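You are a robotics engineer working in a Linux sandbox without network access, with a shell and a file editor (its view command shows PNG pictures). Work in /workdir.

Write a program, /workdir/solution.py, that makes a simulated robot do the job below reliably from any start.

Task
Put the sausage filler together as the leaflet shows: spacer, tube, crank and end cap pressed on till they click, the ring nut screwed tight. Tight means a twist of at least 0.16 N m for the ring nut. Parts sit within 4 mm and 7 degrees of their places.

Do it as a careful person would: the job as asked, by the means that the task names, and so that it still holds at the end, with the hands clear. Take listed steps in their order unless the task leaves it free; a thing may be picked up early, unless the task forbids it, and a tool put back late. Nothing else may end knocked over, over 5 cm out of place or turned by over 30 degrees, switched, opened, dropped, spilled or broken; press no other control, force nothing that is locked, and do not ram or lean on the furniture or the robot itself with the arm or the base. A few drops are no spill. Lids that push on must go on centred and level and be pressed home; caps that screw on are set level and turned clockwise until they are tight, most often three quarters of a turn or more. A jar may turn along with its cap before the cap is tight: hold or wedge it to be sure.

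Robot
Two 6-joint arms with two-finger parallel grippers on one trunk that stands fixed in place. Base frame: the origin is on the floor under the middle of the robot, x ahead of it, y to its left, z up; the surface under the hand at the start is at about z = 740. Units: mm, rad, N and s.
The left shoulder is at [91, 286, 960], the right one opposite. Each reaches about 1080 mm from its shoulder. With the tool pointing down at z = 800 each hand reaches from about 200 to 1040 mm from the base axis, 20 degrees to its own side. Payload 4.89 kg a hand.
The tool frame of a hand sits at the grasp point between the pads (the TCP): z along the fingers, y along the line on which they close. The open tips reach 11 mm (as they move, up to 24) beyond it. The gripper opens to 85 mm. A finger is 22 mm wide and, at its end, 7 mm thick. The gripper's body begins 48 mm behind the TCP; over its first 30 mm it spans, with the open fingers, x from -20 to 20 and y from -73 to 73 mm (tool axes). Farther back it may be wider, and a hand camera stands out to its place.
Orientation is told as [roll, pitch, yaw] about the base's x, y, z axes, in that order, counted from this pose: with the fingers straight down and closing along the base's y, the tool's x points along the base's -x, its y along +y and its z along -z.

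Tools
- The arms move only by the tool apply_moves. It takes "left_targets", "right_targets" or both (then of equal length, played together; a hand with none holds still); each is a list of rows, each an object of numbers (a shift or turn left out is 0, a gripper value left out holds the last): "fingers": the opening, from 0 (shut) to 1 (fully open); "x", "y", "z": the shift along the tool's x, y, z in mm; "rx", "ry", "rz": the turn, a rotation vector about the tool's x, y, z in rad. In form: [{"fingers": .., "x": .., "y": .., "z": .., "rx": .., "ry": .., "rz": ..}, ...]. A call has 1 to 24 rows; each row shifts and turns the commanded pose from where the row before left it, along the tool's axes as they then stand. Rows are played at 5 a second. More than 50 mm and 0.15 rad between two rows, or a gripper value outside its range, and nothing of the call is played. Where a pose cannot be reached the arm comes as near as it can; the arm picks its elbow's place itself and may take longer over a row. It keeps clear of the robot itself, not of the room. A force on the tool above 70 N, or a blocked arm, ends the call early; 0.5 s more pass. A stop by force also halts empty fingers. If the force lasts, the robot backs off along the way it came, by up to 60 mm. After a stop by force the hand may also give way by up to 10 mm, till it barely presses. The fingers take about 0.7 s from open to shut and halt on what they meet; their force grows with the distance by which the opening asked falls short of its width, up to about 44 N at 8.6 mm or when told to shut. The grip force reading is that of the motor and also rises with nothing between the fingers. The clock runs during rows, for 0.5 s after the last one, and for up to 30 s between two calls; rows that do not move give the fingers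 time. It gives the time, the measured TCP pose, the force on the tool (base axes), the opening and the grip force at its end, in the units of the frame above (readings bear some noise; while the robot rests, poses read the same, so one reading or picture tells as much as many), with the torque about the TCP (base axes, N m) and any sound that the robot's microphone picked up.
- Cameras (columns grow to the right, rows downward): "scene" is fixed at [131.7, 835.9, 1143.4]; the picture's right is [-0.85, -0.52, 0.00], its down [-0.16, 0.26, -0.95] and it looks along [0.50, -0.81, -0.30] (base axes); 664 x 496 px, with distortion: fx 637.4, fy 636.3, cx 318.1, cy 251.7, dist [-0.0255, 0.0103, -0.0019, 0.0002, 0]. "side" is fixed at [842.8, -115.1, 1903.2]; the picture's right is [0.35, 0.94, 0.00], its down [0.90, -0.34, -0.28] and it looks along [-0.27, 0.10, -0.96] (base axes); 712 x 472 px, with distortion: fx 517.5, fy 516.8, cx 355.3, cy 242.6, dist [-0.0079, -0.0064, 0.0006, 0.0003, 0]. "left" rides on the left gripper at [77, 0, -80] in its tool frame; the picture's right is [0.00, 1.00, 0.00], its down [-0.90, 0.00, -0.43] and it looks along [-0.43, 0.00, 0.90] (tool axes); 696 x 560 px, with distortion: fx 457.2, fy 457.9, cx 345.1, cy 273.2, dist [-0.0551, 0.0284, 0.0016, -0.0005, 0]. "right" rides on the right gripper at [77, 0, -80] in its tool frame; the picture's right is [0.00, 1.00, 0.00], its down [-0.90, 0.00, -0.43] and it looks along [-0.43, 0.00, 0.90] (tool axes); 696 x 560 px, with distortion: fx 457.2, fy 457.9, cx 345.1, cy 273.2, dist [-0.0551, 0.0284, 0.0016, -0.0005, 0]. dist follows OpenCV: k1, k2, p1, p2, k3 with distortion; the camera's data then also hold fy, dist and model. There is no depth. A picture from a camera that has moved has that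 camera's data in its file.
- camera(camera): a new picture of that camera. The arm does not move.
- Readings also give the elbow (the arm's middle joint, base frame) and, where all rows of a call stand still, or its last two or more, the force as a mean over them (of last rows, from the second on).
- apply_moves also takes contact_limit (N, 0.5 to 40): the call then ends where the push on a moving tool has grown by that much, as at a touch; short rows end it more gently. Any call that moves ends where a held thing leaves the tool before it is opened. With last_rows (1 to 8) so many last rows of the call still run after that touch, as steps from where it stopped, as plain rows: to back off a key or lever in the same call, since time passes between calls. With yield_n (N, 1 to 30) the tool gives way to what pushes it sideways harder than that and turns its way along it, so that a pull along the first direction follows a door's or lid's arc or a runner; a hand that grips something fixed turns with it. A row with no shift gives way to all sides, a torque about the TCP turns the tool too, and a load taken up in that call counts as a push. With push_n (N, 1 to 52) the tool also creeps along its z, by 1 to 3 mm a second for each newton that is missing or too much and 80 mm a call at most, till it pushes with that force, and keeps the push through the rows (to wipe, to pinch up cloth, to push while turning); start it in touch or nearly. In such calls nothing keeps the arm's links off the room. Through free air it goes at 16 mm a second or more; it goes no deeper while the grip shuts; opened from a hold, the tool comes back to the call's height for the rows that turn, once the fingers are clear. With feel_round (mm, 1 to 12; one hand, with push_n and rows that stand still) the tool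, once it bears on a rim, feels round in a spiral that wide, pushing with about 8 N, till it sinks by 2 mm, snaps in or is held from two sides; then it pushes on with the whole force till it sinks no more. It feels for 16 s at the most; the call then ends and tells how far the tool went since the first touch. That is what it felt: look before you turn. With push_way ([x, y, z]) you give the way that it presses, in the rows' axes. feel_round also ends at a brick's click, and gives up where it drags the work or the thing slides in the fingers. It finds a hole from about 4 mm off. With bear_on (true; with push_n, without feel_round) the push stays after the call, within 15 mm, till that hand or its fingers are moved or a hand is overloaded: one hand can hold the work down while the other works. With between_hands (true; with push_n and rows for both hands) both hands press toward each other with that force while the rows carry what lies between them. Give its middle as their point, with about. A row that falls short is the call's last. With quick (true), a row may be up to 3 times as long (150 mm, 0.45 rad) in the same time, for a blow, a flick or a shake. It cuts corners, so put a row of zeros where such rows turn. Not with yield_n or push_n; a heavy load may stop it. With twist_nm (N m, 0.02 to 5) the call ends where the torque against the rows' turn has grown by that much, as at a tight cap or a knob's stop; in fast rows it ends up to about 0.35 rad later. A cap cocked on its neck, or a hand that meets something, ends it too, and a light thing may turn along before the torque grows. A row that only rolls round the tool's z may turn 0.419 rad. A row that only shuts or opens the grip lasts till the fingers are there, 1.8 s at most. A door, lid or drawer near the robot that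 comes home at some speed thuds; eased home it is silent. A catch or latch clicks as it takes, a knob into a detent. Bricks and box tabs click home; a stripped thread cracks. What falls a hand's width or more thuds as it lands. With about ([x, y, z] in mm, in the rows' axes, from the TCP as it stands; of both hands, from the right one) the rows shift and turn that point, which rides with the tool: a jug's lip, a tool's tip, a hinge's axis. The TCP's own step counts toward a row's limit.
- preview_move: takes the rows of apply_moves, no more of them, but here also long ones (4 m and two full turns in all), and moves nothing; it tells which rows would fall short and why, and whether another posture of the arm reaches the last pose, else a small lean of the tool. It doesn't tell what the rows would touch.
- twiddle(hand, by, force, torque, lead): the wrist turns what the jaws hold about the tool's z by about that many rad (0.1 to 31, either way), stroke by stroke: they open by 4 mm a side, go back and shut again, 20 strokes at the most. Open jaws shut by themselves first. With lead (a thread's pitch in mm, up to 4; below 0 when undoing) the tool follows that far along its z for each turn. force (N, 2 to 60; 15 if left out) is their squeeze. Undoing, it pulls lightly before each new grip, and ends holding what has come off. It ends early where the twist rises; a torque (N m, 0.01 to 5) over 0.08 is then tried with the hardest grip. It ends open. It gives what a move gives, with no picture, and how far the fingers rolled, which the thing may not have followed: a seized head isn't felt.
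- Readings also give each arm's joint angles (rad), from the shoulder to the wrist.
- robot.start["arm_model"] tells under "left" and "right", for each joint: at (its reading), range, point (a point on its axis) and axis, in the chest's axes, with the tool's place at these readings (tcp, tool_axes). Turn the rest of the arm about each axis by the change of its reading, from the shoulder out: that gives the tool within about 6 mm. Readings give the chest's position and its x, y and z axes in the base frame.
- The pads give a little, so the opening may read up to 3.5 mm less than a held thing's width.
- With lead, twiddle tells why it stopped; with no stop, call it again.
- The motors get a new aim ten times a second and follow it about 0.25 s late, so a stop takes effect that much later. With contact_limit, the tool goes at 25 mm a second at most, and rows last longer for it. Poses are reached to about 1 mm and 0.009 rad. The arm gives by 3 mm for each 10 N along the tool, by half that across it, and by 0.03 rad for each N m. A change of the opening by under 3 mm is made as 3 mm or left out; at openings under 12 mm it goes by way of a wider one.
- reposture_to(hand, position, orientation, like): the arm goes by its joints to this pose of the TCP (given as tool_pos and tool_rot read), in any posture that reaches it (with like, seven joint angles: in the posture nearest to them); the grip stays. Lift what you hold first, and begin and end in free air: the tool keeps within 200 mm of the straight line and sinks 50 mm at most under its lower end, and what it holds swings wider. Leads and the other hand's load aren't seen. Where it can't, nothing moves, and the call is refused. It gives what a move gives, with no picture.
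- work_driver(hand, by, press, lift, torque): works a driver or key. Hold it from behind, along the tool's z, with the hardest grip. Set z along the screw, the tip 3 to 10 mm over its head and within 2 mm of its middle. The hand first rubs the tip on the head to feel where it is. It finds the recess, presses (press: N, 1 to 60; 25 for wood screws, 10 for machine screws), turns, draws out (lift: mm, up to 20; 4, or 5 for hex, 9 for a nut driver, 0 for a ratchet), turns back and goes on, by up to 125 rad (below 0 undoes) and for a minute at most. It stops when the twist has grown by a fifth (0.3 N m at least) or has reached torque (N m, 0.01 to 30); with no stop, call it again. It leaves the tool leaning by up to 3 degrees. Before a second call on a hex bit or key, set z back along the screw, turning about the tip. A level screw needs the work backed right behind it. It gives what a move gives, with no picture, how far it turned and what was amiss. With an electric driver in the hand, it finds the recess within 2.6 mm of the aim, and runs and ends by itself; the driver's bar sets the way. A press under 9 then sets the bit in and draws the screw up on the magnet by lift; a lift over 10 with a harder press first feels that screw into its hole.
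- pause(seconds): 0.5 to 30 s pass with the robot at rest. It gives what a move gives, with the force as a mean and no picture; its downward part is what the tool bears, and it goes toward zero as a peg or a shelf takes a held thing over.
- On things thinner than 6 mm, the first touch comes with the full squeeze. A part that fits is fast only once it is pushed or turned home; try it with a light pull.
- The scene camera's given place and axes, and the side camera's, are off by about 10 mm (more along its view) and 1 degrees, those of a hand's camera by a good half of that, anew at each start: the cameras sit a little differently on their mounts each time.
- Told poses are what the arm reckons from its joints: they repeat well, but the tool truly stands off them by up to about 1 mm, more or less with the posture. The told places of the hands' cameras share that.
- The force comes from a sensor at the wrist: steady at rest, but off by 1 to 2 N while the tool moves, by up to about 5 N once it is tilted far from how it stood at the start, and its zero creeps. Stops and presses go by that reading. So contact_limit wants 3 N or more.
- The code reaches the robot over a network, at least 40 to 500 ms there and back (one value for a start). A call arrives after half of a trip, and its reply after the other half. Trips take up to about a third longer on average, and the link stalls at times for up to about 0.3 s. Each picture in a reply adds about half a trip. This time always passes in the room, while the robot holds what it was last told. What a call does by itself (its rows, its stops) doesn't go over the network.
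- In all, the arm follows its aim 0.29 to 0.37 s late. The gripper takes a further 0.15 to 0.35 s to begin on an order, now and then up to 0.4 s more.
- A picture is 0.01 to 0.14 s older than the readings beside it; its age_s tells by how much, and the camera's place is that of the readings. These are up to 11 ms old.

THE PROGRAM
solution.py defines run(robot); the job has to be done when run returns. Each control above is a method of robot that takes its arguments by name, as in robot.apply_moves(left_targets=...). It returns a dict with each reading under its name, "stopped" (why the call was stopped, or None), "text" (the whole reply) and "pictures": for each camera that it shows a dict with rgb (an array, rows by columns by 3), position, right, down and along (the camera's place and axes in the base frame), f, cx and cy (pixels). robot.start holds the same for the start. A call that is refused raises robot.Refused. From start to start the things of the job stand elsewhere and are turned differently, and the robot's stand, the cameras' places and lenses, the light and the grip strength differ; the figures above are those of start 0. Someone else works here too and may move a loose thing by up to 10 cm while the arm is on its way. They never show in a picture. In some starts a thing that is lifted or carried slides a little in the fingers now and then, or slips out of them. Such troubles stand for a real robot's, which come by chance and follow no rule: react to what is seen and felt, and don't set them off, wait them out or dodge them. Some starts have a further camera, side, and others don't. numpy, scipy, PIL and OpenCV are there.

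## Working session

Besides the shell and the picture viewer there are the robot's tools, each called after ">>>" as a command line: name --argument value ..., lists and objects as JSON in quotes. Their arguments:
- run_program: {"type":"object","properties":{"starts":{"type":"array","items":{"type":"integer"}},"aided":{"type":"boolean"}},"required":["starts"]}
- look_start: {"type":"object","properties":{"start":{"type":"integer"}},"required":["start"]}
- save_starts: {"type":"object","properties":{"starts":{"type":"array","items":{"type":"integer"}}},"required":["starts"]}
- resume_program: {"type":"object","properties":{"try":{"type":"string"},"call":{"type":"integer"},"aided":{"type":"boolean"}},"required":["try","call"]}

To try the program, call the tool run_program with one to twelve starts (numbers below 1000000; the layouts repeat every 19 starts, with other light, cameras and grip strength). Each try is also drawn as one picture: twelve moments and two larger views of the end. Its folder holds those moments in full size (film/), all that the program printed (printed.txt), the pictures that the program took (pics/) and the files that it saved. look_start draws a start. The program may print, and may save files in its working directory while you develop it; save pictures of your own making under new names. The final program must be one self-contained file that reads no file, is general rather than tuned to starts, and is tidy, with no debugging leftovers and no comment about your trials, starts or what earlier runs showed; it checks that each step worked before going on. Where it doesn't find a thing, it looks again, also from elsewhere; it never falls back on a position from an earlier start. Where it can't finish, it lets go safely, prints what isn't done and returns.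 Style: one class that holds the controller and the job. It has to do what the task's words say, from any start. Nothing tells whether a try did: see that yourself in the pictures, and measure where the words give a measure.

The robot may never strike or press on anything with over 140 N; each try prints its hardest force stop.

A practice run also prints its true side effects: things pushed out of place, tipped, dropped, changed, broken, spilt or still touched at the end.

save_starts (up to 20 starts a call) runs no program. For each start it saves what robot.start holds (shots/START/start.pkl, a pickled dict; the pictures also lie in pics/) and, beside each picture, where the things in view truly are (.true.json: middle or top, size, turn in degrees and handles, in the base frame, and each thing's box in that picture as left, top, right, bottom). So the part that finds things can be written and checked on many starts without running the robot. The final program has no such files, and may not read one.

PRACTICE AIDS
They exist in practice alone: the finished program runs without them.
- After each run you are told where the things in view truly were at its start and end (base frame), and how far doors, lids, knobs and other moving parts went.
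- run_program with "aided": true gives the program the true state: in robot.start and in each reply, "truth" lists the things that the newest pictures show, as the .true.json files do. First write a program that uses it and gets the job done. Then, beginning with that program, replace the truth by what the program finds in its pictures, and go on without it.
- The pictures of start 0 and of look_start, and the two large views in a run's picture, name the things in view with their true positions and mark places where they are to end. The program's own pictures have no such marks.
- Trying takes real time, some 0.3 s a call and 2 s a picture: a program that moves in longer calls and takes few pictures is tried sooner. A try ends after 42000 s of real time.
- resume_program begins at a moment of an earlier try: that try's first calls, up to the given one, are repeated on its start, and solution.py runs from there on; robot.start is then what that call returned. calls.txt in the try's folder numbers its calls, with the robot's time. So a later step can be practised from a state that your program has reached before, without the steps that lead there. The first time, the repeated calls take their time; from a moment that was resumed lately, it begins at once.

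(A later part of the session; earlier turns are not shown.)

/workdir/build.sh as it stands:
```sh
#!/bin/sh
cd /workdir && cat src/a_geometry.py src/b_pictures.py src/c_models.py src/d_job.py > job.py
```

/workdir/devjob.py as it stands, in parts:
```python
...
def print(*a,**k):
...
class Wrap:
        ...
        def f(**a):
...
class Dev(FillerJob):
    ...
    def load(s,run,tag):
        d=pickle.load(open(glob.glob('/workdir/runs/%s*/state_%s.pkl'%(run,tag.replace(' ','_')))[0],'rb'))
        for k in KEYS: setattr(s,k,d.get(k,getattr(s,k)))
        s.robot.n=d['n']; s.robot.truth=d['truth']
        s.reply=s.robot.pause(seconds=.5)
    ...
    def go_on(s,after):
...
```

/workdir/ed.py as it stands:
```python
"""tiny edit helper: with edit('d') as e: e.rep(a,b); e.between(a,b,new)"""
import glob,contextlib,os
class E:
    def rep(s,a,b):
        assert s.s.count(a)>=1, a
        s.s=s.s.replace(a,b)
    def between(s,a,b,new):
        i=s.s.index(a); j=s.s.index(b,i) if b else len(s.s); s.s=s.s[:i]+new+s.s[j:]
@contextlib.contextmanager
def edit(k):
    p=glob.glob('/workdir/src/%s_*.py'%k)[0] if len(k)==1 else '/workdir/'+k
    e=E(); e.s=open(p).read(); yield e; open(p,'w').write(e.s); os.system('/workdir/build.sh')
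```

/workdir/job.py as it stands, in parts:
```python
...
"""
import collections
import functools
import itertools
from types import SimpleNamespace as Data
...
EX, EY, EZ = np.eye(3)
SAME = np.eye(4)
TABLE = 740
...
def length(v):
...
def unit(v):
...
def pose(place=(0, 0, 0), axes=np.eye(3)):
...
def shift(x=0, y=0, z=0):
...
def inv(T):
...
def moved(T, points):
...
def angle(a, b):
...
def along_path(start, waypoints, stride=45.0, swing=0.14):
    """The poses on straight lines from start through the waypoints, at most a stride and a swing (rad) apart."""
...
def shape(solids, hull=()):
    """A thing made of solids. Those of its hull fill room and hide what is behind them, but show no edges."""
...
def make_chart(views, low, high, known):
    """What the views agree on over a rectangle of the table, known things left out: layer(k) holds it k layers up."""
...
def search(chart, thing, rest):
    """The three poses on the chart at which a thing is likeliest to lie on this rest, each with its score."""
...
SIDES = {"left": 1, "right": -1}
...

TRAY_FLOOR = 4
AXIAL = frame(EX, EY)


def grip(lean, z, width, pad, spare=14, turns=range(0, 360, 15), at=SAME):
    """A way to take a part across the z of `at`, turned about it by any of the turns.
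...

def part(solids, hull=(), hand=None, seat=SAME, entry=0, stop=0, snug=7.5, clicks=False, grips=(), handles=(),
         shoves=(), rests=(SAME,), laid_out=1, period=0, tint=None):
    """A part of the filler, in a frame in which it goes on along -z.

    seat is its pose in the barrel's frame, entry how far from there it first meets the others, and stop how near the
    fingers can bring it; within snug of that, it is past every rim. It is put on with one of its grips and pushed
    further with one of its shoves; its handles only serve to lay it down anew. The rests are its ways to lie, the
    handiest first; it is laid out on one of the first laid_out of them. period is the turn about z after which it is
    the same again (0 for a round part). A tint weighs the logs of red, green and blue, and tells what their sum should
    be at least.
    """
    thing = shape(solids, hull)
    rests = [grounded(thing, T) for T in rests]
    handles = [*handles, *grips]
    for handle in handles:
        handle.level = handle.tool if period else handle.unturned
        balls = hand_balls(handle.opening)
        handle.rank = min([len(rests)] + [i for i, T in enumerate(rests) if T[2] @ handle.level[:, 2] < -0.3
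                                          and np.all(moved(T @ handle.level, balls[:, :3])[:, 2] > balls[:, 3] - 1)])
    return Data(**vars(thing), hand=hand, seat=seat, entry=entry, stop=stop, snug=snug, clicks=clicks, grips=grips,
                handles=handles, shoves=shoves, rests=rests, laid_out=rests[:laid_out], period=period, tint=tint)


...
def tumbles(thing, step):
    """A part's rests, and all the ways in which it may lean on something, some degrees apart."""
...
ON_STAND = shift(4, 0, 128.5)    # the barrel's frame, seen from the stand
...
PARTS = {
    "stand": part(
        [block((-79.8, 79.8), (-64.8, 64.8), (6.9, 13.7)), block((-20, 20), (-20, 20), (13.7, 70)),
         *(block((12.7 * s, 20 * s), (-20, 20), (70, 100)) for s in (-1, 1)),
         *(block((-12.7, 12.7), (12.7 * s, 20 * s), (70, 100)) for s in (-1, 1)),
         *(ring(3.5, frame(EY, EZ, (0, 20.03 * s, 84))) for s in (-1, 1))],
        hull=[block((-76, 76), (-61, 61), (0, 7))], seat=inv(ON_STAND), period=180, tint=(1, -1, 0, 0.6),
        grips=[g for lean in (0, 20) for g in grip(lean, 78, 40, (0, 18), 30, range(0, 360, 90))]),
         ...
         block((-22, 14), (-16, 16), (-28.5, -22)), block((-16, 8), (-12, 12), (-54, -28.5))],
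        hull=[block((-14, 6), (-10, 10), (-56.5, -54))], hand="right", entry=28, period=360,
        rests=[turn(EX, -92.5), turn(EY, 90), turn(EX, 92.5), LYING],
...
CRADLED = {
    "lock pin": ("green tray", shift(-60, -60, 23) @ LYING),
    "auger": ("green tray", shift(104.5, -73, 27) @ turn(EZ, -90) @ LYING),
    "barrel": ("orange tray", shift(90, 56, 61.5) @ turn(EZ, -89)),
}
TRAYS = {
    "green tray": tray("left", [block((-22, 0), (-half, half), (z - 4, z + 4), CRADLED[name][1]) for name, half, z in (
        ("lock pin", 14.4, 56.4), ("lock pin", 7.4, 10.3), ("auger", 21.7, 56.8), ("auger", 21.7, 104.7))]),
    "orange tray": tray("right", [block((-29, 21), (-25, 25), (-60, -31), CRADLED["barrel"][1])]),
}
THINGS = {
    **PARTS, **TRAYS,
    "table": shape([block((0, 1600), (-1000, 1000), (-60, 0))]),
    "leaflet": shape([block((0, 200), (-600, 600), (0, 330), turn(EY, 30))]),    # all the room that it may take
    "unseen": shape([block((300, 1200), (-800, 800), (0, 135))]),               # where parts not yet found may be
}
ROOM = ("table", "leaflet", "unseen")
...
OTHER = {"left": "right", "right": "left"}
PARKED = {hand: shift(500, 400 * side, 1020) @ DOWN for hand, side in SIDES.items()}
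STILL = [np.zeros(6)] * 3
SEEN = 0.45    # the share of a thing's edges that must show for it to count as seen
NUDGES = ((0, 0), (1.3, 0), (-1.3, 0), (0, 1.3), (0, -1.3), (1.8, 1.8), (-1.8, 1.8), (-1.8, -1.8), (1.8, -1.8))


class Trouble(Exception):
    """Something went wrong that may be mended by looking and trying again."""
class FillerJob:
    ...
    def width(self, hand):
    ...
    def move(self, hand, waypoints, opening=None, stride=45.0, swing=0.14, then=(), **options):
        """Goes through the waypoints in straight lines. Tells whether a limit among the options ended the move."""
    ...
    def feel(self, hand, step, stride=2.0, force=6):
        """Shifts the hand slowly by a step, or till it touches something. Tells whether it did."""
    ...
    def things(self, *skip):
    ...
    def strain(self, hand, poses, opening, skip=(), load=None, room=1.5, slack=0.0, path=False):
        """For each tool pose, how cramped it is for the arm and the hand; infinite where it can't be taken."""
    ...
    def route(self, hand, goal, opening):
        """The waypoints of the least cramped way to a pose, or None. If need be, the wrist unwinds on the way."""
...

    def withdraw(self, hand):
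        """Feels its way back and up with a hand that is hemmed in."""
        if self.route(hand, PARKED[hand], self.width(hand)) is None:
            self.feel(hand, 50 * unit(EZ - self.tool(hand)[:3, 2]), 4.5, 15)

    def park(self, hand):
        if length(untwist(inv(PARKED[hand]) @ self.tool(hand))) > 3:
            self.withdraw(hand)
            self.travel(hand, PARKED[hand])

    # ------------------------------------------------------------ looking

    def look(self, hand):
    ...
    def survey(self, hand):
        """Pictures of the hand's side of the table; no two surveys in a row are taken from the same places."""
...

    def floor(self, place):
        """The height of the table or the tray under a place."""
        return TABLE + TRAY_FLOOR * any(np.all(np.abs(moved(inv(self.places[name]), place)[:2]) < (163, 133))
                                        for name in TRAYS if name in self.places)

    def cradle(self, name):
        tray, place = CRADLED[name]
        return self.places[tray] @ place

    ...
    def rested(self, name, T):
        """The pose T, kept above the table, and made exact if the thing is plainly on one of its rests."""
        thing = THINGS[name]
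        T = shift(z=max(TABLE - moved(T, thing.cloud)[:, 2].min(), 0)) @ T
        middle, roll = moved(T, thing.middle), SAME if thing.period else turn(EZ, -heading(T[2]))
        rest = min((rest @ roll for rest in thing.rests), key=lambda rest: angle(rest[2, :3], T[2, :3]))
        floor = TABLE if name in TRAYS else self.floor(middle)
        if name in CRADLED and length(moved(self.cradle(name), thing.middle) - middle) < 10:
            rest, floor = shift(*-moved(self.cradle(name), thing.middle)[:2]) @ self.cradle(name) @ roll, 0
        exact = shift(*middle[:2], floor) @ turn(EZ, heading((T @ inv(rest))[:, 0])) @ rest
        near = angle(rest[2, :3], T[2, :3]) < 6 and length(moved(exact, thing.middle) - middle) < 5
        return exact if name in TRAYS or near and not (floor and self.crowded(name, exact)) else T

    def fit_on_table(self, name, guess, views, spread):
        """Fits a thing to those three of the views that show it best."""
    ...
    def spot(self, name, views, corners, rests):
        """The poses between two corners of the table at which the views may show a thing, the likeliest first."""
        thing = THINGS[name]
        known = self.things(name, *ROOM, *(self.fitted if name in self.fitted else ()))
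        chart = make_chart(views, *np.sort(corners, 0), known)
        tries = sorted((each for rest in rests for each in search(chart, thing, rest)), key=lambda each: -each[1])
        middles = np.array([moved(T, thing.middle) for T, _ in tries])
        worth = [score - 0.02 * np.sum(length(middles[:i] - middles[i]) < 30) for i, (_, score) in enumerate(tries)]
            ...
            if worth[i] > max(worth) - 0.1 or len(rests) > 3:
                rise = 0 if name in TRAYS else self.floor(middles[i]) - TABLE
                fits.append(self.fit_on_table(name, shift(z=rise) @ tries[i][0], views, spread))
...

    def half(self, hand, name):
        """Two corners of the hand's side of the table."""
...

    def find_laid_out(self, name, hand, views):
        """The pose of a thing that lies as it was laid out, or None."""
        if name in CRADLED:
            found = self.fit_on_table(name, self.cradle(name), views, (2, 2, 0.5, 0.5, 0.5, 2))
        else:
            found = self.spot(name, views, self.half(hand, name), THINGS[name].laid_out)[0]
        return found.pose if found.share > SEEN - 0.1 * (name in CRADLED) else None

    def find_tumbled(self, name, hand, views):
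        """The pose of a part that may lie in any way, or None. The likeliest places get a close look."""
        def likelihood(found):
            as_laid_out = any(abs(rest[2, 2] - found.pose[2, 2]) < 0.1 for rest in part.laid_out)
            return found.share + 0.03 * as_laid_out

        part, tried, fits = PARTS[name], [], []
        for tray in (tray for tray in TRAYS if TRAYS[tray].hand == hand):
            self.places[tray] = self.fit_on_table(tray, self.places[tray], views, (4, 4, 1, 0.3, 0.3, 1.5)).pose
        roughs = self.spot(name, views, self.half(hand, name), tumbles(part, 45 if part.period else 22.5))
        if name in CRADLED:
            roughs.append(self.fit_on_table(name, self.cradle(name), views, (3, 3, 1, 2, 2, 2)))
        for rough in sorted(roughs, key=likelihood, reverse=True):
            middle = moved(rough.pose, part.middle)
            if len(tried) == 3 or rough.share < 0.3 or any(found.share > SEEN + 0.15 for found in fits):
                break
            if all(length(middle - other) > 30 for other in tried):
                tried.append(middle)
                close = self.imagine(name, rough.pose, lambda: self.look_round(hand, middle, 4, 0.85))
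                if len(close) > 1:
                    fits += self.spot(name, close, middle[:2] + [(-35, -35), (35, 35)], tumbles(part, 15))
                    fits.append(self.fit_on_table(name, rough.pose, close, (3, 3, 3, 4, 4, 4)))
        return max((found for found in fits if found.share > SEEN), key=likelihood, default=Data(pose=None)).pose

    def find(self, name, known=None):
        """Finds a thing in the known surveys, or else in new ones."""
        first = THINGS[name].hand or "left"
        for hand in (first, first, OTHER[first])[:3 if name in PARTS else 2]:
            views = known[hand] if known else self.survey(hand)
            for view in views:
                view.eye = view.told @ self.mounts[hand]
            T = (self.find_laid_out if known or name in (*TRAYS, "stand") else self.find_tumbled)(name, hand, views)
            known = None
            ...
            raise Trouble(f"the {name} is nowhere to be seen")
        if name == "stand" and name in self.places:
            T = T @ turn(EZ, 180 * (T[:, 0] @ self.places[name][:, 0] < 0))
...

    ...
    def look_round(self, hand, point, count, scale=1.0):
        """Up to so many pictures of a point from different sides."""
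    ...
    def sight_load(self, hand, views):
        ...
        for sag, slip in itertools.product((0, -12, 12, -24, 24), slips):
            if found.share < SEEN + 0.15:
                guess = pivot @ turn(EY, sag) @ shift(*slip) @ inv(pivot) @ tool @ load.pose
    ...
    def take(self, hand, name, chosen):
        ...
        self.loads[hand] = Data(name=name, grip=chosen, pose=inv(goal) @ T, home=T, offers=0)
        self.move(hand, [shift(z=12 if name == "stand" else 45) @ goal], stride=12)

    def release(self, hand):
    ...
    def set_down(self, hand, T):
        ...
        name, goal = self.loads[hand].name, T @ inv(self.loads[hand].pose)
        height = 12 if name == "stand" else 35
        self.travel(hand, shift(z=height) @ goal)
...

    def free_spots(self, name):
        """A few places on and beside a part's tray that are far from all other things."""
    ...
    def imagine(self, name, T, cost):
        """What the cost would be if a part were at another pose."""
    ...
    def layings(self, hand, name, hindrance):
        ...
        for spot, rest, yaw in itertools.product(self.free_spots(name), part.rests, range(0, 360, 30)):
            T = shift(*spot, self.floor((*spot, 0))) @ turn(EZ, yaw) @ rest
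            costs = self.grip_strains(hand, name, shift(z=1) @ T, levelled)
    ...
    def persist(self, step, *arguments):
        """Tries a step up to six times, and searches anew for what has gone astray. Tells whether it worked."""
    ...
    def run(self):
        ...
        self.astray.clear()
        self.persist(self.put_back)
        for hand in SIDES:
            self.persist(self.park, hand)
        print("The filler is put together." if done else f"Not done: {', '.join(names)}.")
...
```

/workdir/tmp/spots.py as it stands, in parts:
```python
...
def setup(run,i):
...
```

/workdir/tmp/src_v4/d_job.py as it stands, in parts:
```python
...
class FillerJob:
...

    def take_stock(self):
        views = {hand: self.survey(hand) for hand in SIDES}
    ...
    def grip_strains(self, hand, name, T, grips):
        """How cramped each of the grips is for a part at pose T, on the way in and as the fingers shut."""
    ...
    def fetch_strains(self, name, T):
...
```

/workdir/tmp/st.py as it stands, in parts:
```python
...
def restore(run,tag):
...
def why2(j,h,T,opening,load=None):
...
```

```bash
cd /workdir && cat > tmp/e1.py <<'E'
from ed import *
with edit('c') as e:
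    e.rep("TRAY_FLOOR = 4\n","TRAY_FLOOR = 4\nPLATE = 17    # the height of the stand's plate\n")
    e.rep('''def part(solids, hull=(), hand=None, seat=SAME, entry=0, stop=0, snug=7.5, clicks=False, grips=(), handles=(),
         shoves=(), rests=(SAME,), laid_out=1, period=0, tint=None):''','''def part(solids, hull=(), hand=None, seat=SAME, entry=0, stop=0, snug=7.5, clicks=False, grips=(), handles=(),
         shoves=(), lift=45, rests=(SAME,), laid_out=1, period=0, tint=None):''')
    e.between('''    seat is its pose in the barrel's frame''','''    """
    thing = shape(solids, hull)''','''    seat is its pose in the barrel's frame, entry how far from there it first meets the others, and stop how near the
    fingers can bring it; within snug of that, it is past every rim. It is put on with one of its grips and pushed
    further with one of its shoves; its handles only serve to lay it down anew. lift is how far it is raised before it
    is carried. The rests are its ways to lie, the handiest first; it is laid out on one of the first laid_out of them.
    period is the turn about z after which it is the same again (0 for a round part). A tint weighs the logs of red,
    green and blue, and tells what their sum should be at least.
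''')
    e.rep('''                handles=handles, shoves=shoves, rests=rests, laid_out=rests[:laid_out], period=period, tint=tint)''',
          '''                handles=handles, shoves=shoves, lift=lift, rests=rests, laid_out=rests[:laid_out], period=period,
                tint=tint)''')
    e.rep('''seat=inv(ON_STAND), period=180, tint''','''seat=inv(ON_STAND), lift=12, period=180, tint''')
    e.rep('''hand="right", entry=28, period=360,''','''hand="right", entry=28, lift=70, period=360,''')
with edit('a') as e:
    e.rep("import collections\n","import collections\nimport contextlib\n")
with edit('d') as e:
    e.rep('''for it to count as seen
''','''for it to count as seen
SURE = 0.6     # the share from which there is no need to search on
''')
    e.between('''    def withdraw(self''','''    def park(''','''    def withdraw(self, hand):
        """Feels its way out with a hand that is hemmed in: back, up or aside, whichever is least cramped."""
        def cost(way):
            poses = [shift(*(far * way)) @ tool for far in (10, 25, 50)]
            return self.strain(hand, poses, opening, load=self.loads.get(hand), room=5, slack=30).sum()

        tool, opening = self.tool(hand), self.width(hand)
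        if self.route(hand, PARKED[hand], opening) is None:
            ways = unit(EZ - tool[:3, 2]), EZ, -tool[:3, 2], -EX, SIDES[hand] * EY
            self.feel(hand, 50 * min(ways, key=cost), 4.5, 15)

''')
    e.between('''    def floor(self''','''    def cradle(''','''    def floor(self, name, place):
        """The height at which a thing would lie at a place: on the table, on a tray or on the stand's plate."""
        def on(other, half):
            return other in self.places and np.all(np.abs(moved(inv(self.places[other]), place)[:2]) < half)

        if name in (*TRAYS, "stand"):
            return TABLE
        return TABLE + (PLATE if on("stand", (80, 65)) else TRAY_FLOOR * any(on(tray, (163, 133)) for tray in TRAYS))

''')
    e.rep("floor = TABLE if name in TRAYS else self.floor(middle)","floor = self.floor(name, middle)")
    e.rep('''        known = self.things(name, *ROOM, *(self.fitted if name in self.fitted else ()))
        chart = make_chart(views, *np.sort(corners, 0), known)
        tries = sorted((each for rest in rests for each in search(chart, thing, rest)), key=lambda each: -each[1])
''','''        raised = self.floor(name, (*np.mean(corners, 0), TABLE)) == TABLE + PLATE
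        known = self.things(name, *ROOM, *(self.fitted if name in self.fitted else ["stand"] * raised))
        chart = make_chart(views, *np.sort(corners, 0), known)
        tries = sorted((each for rest in rests for each in search(chart, thing, shift(z=PLATE * raised) @ rest)),
                       key=lambda each: -each[1])
''')
    e.rep("rise = 0 if name in TRAYS else self.floor(middles[i]) - TABLE","rise = self.floor(name, middles[i]) - TABLE - PLATE * raised")
    e.rep("self.floor((*spot, 0))","self.floor(name, (*spot, TABLE))")
    e.between('''    def find_laid_out(''','''        if name == "stand" and name in self.places:''','''    def find_laid_out(self, name, hand, views):
        """The fit for a thing that lies as it was laid out, or None."""
        if name in CRADLED:
            found = self.fit_on_table(name, self.cradle(name), views, (2, 2, 0.5, 0.5, 0.5, 2))
        else:
            found = self.spot(name, views, self.half(hand, name), THINGS[name].laid_out)[0]
        return found if found.share > SEEN - 0.1 * (name in CRADLED) else None

    def find_tumbled(self, name, hand, views, tried):
        """The fit for a part that may lie in any way, or None. The likeliest places not yet tried get a close look."""
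        def likelihood(found):
            as_laid_out = any(abs(rest[2, 2] - found.pose[2, 2]) < 0.1 for rest in part.laid_out)
            return found.share + 0.03 * as_laid_out

        part, most, fits = PARTS[name], len(tried) + 3, []
        for tray in (tray for tray in TRAYS if TRAYS[tray].hand == hand):
            self.places[tray] = self.fit_on_table(tray, self.places[tray], views, (4, 4, 1, 0.3, 0.3, 1.5)).pose
        areas = self.half(hand, name), self.places["stand"][:2, 3] + [(-85, -85), (85, 85)]
        rests = tumbles(part, 45 if part.period else 22.5)
        roughs = [found for corners in areas for found in self.spot(name, views, corners, rests)]
        if name in CRADLED:
            roughs.append(self.fit_on_table(name, self.cradle(name), views, (3, 3, 1, 2, 2, 2)))
        for rough in sorted(roughs, key=likelihood, reverse=True):
            middle = moved(rough.pose, part.middle)
            if len(tried) == most or rough.share < 0.3 or any(found.share > SURE for found in fits):
                break
            if all(length(middle - other) > 30 for other in tried):
                tried.append(middle)
                close = self.imagine(name, rough.pose, lambda: self.look_round(hand, middle, 4, 0.85))
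                if len(close) > 1:
                    fits += self.spot(name, close, middle[:2] + [(-35, -35), (35, 35)], tumbles(part, 15))
                    fits.append(self.fit_on_table(name, rough.pose, close, (3, 3, 3, 4, 4, 4)))
        return max((found for found in fits if found.share > SEEN), key=likelihood, default=None)

    def find(self, name, known=None):
        """Finds a thing in the known surveys, or else in new ones. A doubtful find counts only if none is better."""
        first, finds, tried = THINGS[name].hand or "left", [], {hand: [] for hand in SIDES}
        for hand in (first, first, OTHER[first])[:3 if name in PARTS else 2]:
            views = known[hand] if known else self.survey(hand)
            for view in views:
                view.eye = view.told @ self.mounts[hand]
            orderly, known = known or name in (*TRAYS, "stand"), None
            found = self.find_laid_out(name, hand, views) if orderly else self.find_tumbled(name, hand, views, tried[hand])
            finds += [found] if found else []
            if found and (orderly or found.share > SURE):
                break
        if not finds:
            raise Trouble(f"the {name} is nowhere to be seen")
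        T = max(finds, key=lambda found: found.share).pose
''')
    e.rep("if found.share < SEEN + 0.15:","if found.share < SURE:")
    e.rep('''        self.move(hand, [shift(z=12 if name == "stand" else 45) @ goal], stride=12)
''','''        self.lift(hand, goal)

    def lift(self, hand, start):
        """Raises the load, or, if something is above it, draws it out the way the hand came."""
        load = self.loads[hand]
        height = PARTS[load.name].lift
        path = along_path(start, [shift(z=height) @ start], 12)
        if self.strain(hand, path, load.grip.width, TRAYS, load, slack=2).sum() == np.inf:
            path = along_path(start, [shift(z=4) @ start, shift(z=8) @ start @ shift(z=-1.5 * height)], 12)
        self.move(hand, path)
''')
    e.rep('''height = 12 if name == "stand" else 35''','''height = min(PARTS[name].lift, 35)''')
    e.rep('''    def free_spots(''','''    def let_go(self):
        """Lowers what the hands still hold till it rests on something, and leaves it there."""
        for hand in list(self.loads):
            with contextlib.suppress(Trouble, self.robot.Refused):
                self.feel(hand, (TABLE - self.tool(hand)[2, 3]) * EZ, 4.5)
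                self.release(hand)

    def free_spots(''')
    e.rep('''        self.persist(self.put_back)
''','''        self.persist(self.put_back)
        self.let_go()
''')
E
./py tmp/e1.py; awk 'length>120 {print FILENAME": "FNR}' job.py; grep -n "find_tumbled\|find_laid_out" *.py tmp/*.py | grep -v "^job.py\|^tmp/e1" | head
```

```text
job.py: 1065
devjob.py:63:LOGGED=('survey','find','calibrate','take','release','set_down','find_tumbled','lay_anew','fetch','offer','slide','touch','shove','squeeze','press_crank','press_cap','hold_auger','screw','regrip','confirm','set_stand','put_on','park')
tmp/t6.py:16:        T=j.find_laid_out(n,h,V[h])
```

```bash
cd /workdir && cat > tmp/e2.py <<'E'
from ed import *
with edit('d') as e:
    e.rep('''            found = self.find_laid_out(name, hand, views) if orderly else self.find_tumbled(name, hand, views, tried[hand])
''','''            found = (self.find_laid_out(name, hand, views) if orderly else
                     self.find_tumbled(name, hand, views, tried[hand]))
''')
E
./py tmp/e2.py; awk 'length>120 {print FILENAME": "FNR}' job.py
cat > tmp/t1.py <<'E'
sys=__import__('sys'); sys.path.insert(0,'/workdir/tmp')
from spots import *
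def fmt(name,r): return ' '.join('%.2f(%.0f,%.0f,%.0f t%.0f)'%(f.share,*moved(f.pose,THINGS[name].middle),angle(f.pose[:3,2],EZ)) for f in r[:3])
for run,idx in (('067_start106',(2,6,9,13,17,21,25)),('067_start113',(0,2)),('067_start105',(0,2)),('065_start1042',(0,2)),('059_start91',(0,))):
  for i in idx:
    j,s,vs=setup(run,i); name=s['name']; part=PARTS[name]; t0=time.time()
    r=j.spot(name,vs,j.places['stand'][:2,3]+[(-85,-85),(85,85)],tumbles(part,45 if part.period else 22.5))
    print(run,i,name,fmt(name,r),'%.0fs'%(time.time()-t0),s['truth']['centre'])
j,s,vs=setup('067_start106',33); print(fmt('ring nut',j.spot('ring nut',vs,s['corners'],tumbles(PARTS['ring nut'],15))))
E
./py tmp/t1.py
```

```text
067_start106 2 ring nut 0.80(626,122,772 t0) 0.80(626,122,772 t0) 0.80(626,122,772 t0) 3s [626.0, 122.0, 772.0]
067_start106 6 ring nut 0.80(626,122,772 t0) 0.80(626,122,772 t0) 0.80(626,121,772 t0) 4s [626.0, 122.0, 772.0]
067_start106 9 ring nut 0.84(577,-12,774 t68) 0.83(577,-12,774 t68) 0.83(577,-12,774 t68) 3s [626.0, 122.0, 772.0]
067_start106 13 ring nut 0.81(626,122,772 t0) 0.81(626,122,772 t0) 0.81(626,122,772 t0) 3s [626.0, 122.0, 772.0]
067_start106 17 ring nut 0.81(626,122,772 t0) 0.81(626,122,772 t0) 0.81(626,122,772 t0) 3s [626.0, 122.0, 772.0]
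067_start106 21 ring nut 0.85(702,63,789 t105) 0.72(630,123,772 t0) 0.72(630,123,772 t0) 3s [626.0, 122.0, 772.0]
067_start106 25 ring nut 0.80(626,122,772 t0) 0.79(626,122,772 t0) 0.79(626,122,772 t0) 3s [626.0, 122.0, 772.0]
067_start113 0 thrust collar 0.61(613,-24,759 t64) 0.60(613,-25,758 t64) 0.60(613,-24,759 t64) 3s [701.0, -376.0, 749.0]
067_start113 2 end cap 0.40(707,-94,766 t0) 0.40(707,-94,766 t0) 0.40(733,-133,767 t106) 3s [634.0, -335.0, 753.0]
067_start105 0 tube 0.46(606,17,798 t21) 0.45(606,17,798 t21) 0.45(606,17,798 t22) 3s [804.0, 348.0, 761.0]
067_start105 2 crank 0.64(591,13,775 t173) 0.62(591,14,774 t175) 0.56(591,13,775 t173) 5s [655.0, -321.0, 761.0]
065_start1042 0 tube 0.51(611,-25,779 t90) 0.51(611,-26,778 t90) 0.49(611,-25,779 t90) 3s [737.0, 231.0, 761.0]
065_start1042 2 ring nut 0.56(602,25,793 t105) 0.56(604,26,792 t105) 0.54(603,25,792 t107) 3s [657.0, 294.0, 759.0]
059_start91 0 hopper 0.46(582,-21,801 t107) 0.43(582,-22,800 t108) 0.41(582,-22,800 t109) 7s [741.0, -334.0, 768.0]
0.77(626,121,772 t0) 0.74(626,122,772 t0) 0.74(626,122,772 t0)
```

```bash
cd /workdir && cat > tmp/t2.py <<'E'
sys=__import__('sys'); sys.path.insert(0,'/workdir/tmp')
from st import *
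import devjob; job.fit=devjob._fit
names=list(PARTS); tags=['take_stock','set_stand']+[n.replace(' ','_') for n in names[1:]]
n_all=0
for d in sorted(glob.glob('/workdir/runs/0[56]*_start*')):
    run=os.path.basename(d)
    if int(run[:3]) not in (59,60,67): continue
    for name,tag in zip(names,tags):
        if not os.path.exists(d+'/state_%s.pkl'%tag): continue
        j=restore(run,tag)
        if name not in j.places or j.loads: continue
        j.tool=lambda h: PARKED[h]
        part=PARTS[name]; T=j.places[name]; hand=part.hand or 'left'
        c=j.grip_strains(hand,name,T,part.grips) if name=='stand' else j.fetch_strains(name,T)
        gs=part.grips
        if c.min()==np.inf: gs=part.handles; c=j.grip_strains(hand,name,T,gs)
        if c.min()==np.inf: continue
        g=gs[np.argmin(c)]; goal=T@g.tool; del j.places[name]
        load=Data(name=name,grip=g,pose=inv(goal)@T); n_all+=1
        path=along_path(goal,[shift(z=part.lift)@goal],12)
        s=j.strain(hand,path,g.width,TRAYS,load,slack=2)
        if s.sum()==np.inf: print(run,name,s.round(1),[why2(j,hand,P,g.width,load) for P in path])
print(n_all)
j=restore('067_start106','ring_nut'); load=j.loads['left']; goal=load.home@inv(load.pose)
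for path in (along_path(goal,[shift(z=45)@goal],12),along_path(goal,[shift(z=4)@goal,shift(z=8)@goal@shift(z=-67)],12)):
    print([why2(j,'left',P,58,load) for P in path])
tool=j.tool('left'); print(why2(j,'left',tool,58,load))
for way in (unit(EZ - tool[:3, 2]), EZ, -tool[:3, 2], -EX, EY):
    print(way,j.strain('left',[shift(*(far*way))@tool for far in (10,25,50)],58,load=load,room=5,slack=30).sum())
E
./py tmp/t2.py
```

```text
281
['ok', 'ok', 'tube -2.1(r11)', 'tube -7.7(r11)']
['ok', 'ok', 'ok', 'ok', 'ok', 'ok', 'ok']
tube -7.3(r7)
[-0.14  0.37  0.92] 22.175683744793833
[0. 0. 1.] 29.246842213198608
[-0.25  0.68  0.69] 13.195574766151049
[-1. -0. -0.] 3.103141344503466
[0. 1. 0.] 5.2718719863377315
```

```bash
cd /workdir && cat > tmp/e3.py <<'E'
from ed import *
with edit('d') as e:
    e.between('''    def find_tumbled(''','''    def find(self''','''    def inspect(self, name, hand, roughs, tried):
        """Fits from close looks at the first three of the rough fits whose places have not been tried."""
        part, most, fits = PARTS[name], len(tried) + 3, []
        for rough in roughs:
            middle = moved(rough.pose, part.middle)
            if len(tried) == most or rough.share < 0.3 or any(found.share > SURE for found in fits):
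                break
            if all(length(middle - other) > 30 for other in tried):
                tried.append(middle)
                close = self.imagine(name, rough.pose, lambda: self.look_round(hand, middle, 4, 0.85))
                if len(close) > 1:
                    fits += self.spot(name, close, middle[:2] + [(-35, -35), (35, 35)], tumbles(part, 15))
                    fits.append(self.fit_on_table(name, rough.pose, close, (3, 3, 3, 4, 4, 4)))
        return fits

    def find_tumbled(self, name, hand, views, tried):
        """The fit for a part that may lie in any way on the hand's side or else on the stand's plate, or None."""
        def likelihood(found):
            as_laid_out = any(abs(rest[2, 2] - found.pose[2, 2]) < 0.1 for rest in part.laid_out)
            return found.share + 0.03 * as_laid_out

        part, fits = PARTS[name], []
        for tray in (tray for tray in TRAYS if TRAYS[tray].hand == hand):
            self.places[tray] = self.fit_on_table(tray, self.places[tray], views, (4, 4, 1, 0.3, 0.3, 1.5)).pose
        for corners in (self.half(hand, name), self.places["stand"][:2, 3] + [(-85, -85), (85, 85)]):
            roughs = self.spot(name, views, corners, tumbles(part, 45 if part.period else 22.5))
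            if name in CRADLED:
                roughs.append(self.fit_on_table(name, self.cradle(name), views, (3, 3, 1, 2, 2, 2)))
            fits += self.inspect(name, hand, sorted(roughs, key=likelihood, reverse=True), tried)
            if any(found.share > SURE for found in fits):
                break
        return max((found for found in fits if found.share > SEEN), key=likelihood, default=None)

''')
E
./py tmp/e3.py; awk 'length>120 {print FILENAME": "FNR}' job.py; cp -r src tmp/src_v5
cat > solution.py <<'E'
import sys; sys.path.insert(0,'/workdir')
from devjob import *
def run(robot):
    j=Dev(robot); j.load('067_start106','tube')
    load=None
    # state at the slip: the nut has left the fingers
    del j.places['ring nut']; j.astray.add('ring nut'); j.aims={h:j.tool(h) for h in SIDES}
    j.go_on('tube')
E
sed -n 270,273p runs/067_start106/calls.txt
```

```text
270 627.1 s apply_moves
271 629.2 s apply_moves
272 630.8 s apply_moves
273 635.0 s apply_moves
```

>>> resume_program --try "067_start106" --call 271 --aided true

```text
start 106: the program ran to its end; ended at 1363 s after 290 calls; force stops 0; side effects: none; picture: runs/068_start106/film.png
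truly, at the start (base frame, mm): filler stand middle [690.0, 88.0, 790.0], turned 110.0 degrees; filler barrel middle [797.0, -149.0, 807.0], turned -89.0 degrees; lock pin middle [610.0, 324.0, 763.0], turned -85.0 degrees; feed auger middle [802.0, 394.0, 767.0], turned 5.0 degrees; thrust collar middle [562.0, -290.0, 749.0], turned -141.0 degrees; feed hopper middle [726.0, -269.0, 768.0], turned 163.0 degrees; meat pusher middle [613.0, -355.0, 785.0], turned 145.0 degrees; star spacer middle [722.0, 430.0, 752.0], turned -27.0 degrees; sausage tube middle [729.0, 334.0, 761.0], turned -98.0 degrees; ring nut middle [620.0, 417.0, 759.0], turned -60.0 degrees; hand crank middle [592.0, -111.0, 756.0], turned -178.0 degrees; end cap middle [578.0, -241.0, 753.0], turned 88.0 degrees; green tray middle [697.0, 393.0, 754.0], turned -85.0 degrees; orange tray middle [707.0, -205.0, 755.0], turned -90.0 degrees
truly, at the end (base frame, mm): filler stand middle [660.0, 47.0, 790.0], turned -89.0 degrees; filler barrel middle [661.0, 42.0, 875.0], turned -87.0 degrees; lock pin middle [653.0, 46.0, 823.0], turned -91.0 degrees; feed auger middle [662.0, 27.0, 867.0], turned 1.0 degrees; thrust collar middle [662.0, -8.0, 866.0], turned 1.0 degrees; feed hopper middle [661.0, 38.0, 944.0], turned -172.0 degrees; meat pusher middle [661.0, 37.0, 943.0], turned 175.0 degrees; star spacer middle [660.0, 89.0, 868.0], turned -179.0 degrees; sausage tube middle [660.0, 127.0, 868.0], turned -179.0 degrees; ring nut middle [660.0, 89.0, 868.0], turned -179.0 degrees; hand crank middle [664.0, -44.0, 831.0], turned 1.0 degrees; end cap middle [663.0, -37.0, 867.0], turned -179.0 degrees; green tray middle [697.0, 393.0, 754.0], turned -85.0 degrees; orange tray middle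 [707.0, -205.0, 755.0], turned -90.0 degrees
```

```bash
cd /workdir && grep -v "^  fit" runs/068_start106/log.txt | cut -c1-170 | head -44; grep -c "Trouble" runs/068_start106/log.txt; cat runs/068_start106/printed.txt | tail -5
```

```text
#253 t631 FIND ring nut
#253 t631 SURVEY left
#263 t649 FIND_TUMBLED ring nut left
  spot0 ring nut 0.61(879,656,770 t90) 0.60(880,656,770 t90) 0.60(878,656,770 t90) 0.59(878,655,770 t90) 0.59(878,655,770 t90) 5s
  spot1 ring nut 0.41(901,629,773 t76) 0.40(901,629,773 t76) 0.39(901,629,773 t78) 0.39(901,629,773 t77) 0.37(879,691,773 t62) 4s
  spot2 ring nut 0.40(935,620,773 t119) 0.39(935,619,773 t119) 0.39(934,621,772 t120) 0.38(937,590,775 t105) 0.38(904,633,772 t105) 4s
  spot3 ring nut 0.46(905,271,773 t57) 0.44(903,270,773 t56) 0.40(904,270,773 t55) 0.38(904,272,773 t58) 0.32(846,303,774 t117) 4s
  spot4 ring nut 0.78(626,122,772 t0) 0.78(626,122,772 t0) 0.78(626,122,772 t0) 0.78(626,122,772 t0) 0.78(626,122,772 t0) 3s
  spot5 ring nut 0.77(626,122,772 t0) 0.74(626,123,772 t0) 0.74(626,123,772 t0) 0.74(626,123,772 t0) 0.74(626,123,772 t0) 4s
  found ring nut [625.83 122.4  772.05] z [0. 0. 1.]
  truth ring nut [626.0, 122.0, 772.0] yaw 94.0 tilt 0 [757.0, 787.0]
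#295 t736 PUT_ON ring nut
#295 t736 FETCH ring nut
#295 t736 TAKE left ring nut
  width 58.8
#304 t762 OFFER ring nut
#311 t778 SLIDE ring nut
  #314 t790.6 l 24 {'contact_limit': 6} [658.0, 105.7, 877.0] F [0.3, 1.0, -0.2] T [0.15, -0.01, -0.04] w 58.4 stopped in row 23 (left hand): CONTACT 
  gap 4.0
#314 t791 SCREW
  #352 t903.0 l 10 {'twist_nm': 0.5} [651.5, 100.4, 872.6] F [1.7, -1.1, 1.4] T [0.14, 0.12, 0.0] w 58.0 stopped in row 10 (left hand): the torque grew by the amount aske
#358 t917 RELEASE left
== saved ring nut call 360 t 920.6
#360 t921 PUT_ON thrust collar
#361 t925 FETCH thrust collar
#362 t927 TAKE right thrust collar
  width 25.2
#371 t945 OFFER thrust collar
#377 t958 SLIDE thrust collar
  #378 t964.2 r 23 {'contact_limit': 6} [656.4, -26.1, 873.7] F [-2.6, 1.0, 0.9] T [-0.26, -0.23, -0.45] w 25.2 stopped in row 23 (right hand): CONTACT 
  gap -1.7
#378 t964 RELEASE right
#380 t967 CONFIRM thrust collar
== saved thrust collar call 382 t 970.9
#382 t971 PUT_ON crank
#382 t971 FETCH crank
#382 t971 LAY_ANEW crank
#382 t971 TAKE right crank
  width 8.8
#391 t993 SET_DOWN right
  #395 t1004.0 r 9 {'contact_limit': 4} [663.5, -170.3, 776.1] F [-0.5, 0.4, 1.0] T [-0.1, -0.1, 0.0] w 8.8 stopped in row 8 (right hand): CONTACT 
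#395 t1004 RELEASE right
#397 t1007 LAY_ANEW crank
#397 t1007 TAKE right crank
0
```

View /workdir/runs/068_start106/film.png

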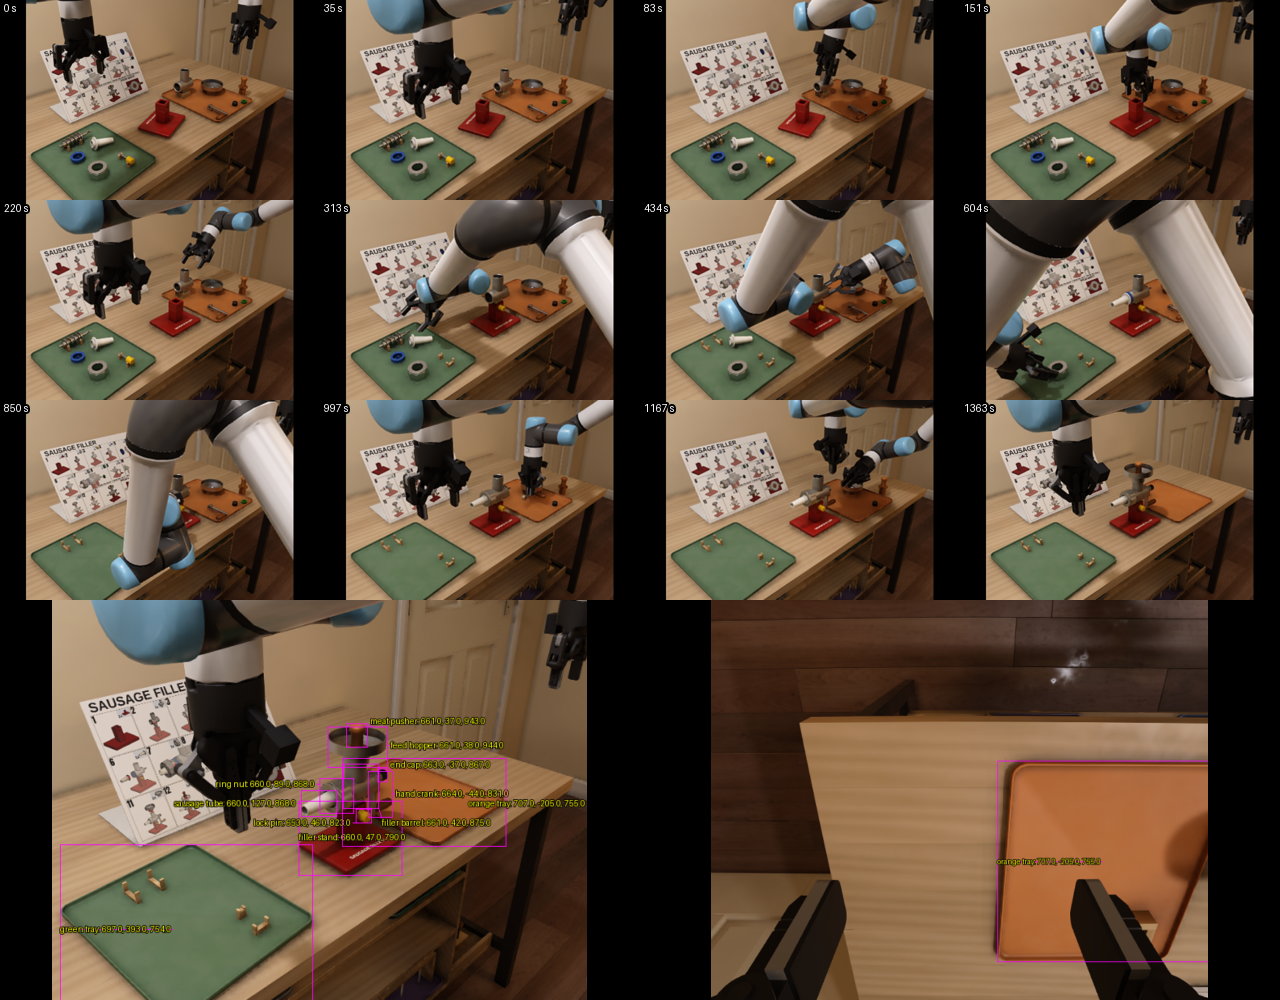

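```bash
cd /workdir && cp job.py solution.py && cat > endcheck.py <<'E'
"""python endcheck.py RUN : prints what the unaided tries of a run printed"""
import sys,glob
for d in sorted(glob.glob('/workdir/runs/%s_*'%sys.argv[1])):
    print(d.split('/')[-1], open(d+'/printed.txt').read().strip().replace('\n',' | '))
E
python -c "import ast;ast.parse(open('solution.py').read())"
```

```text
(no output)
```

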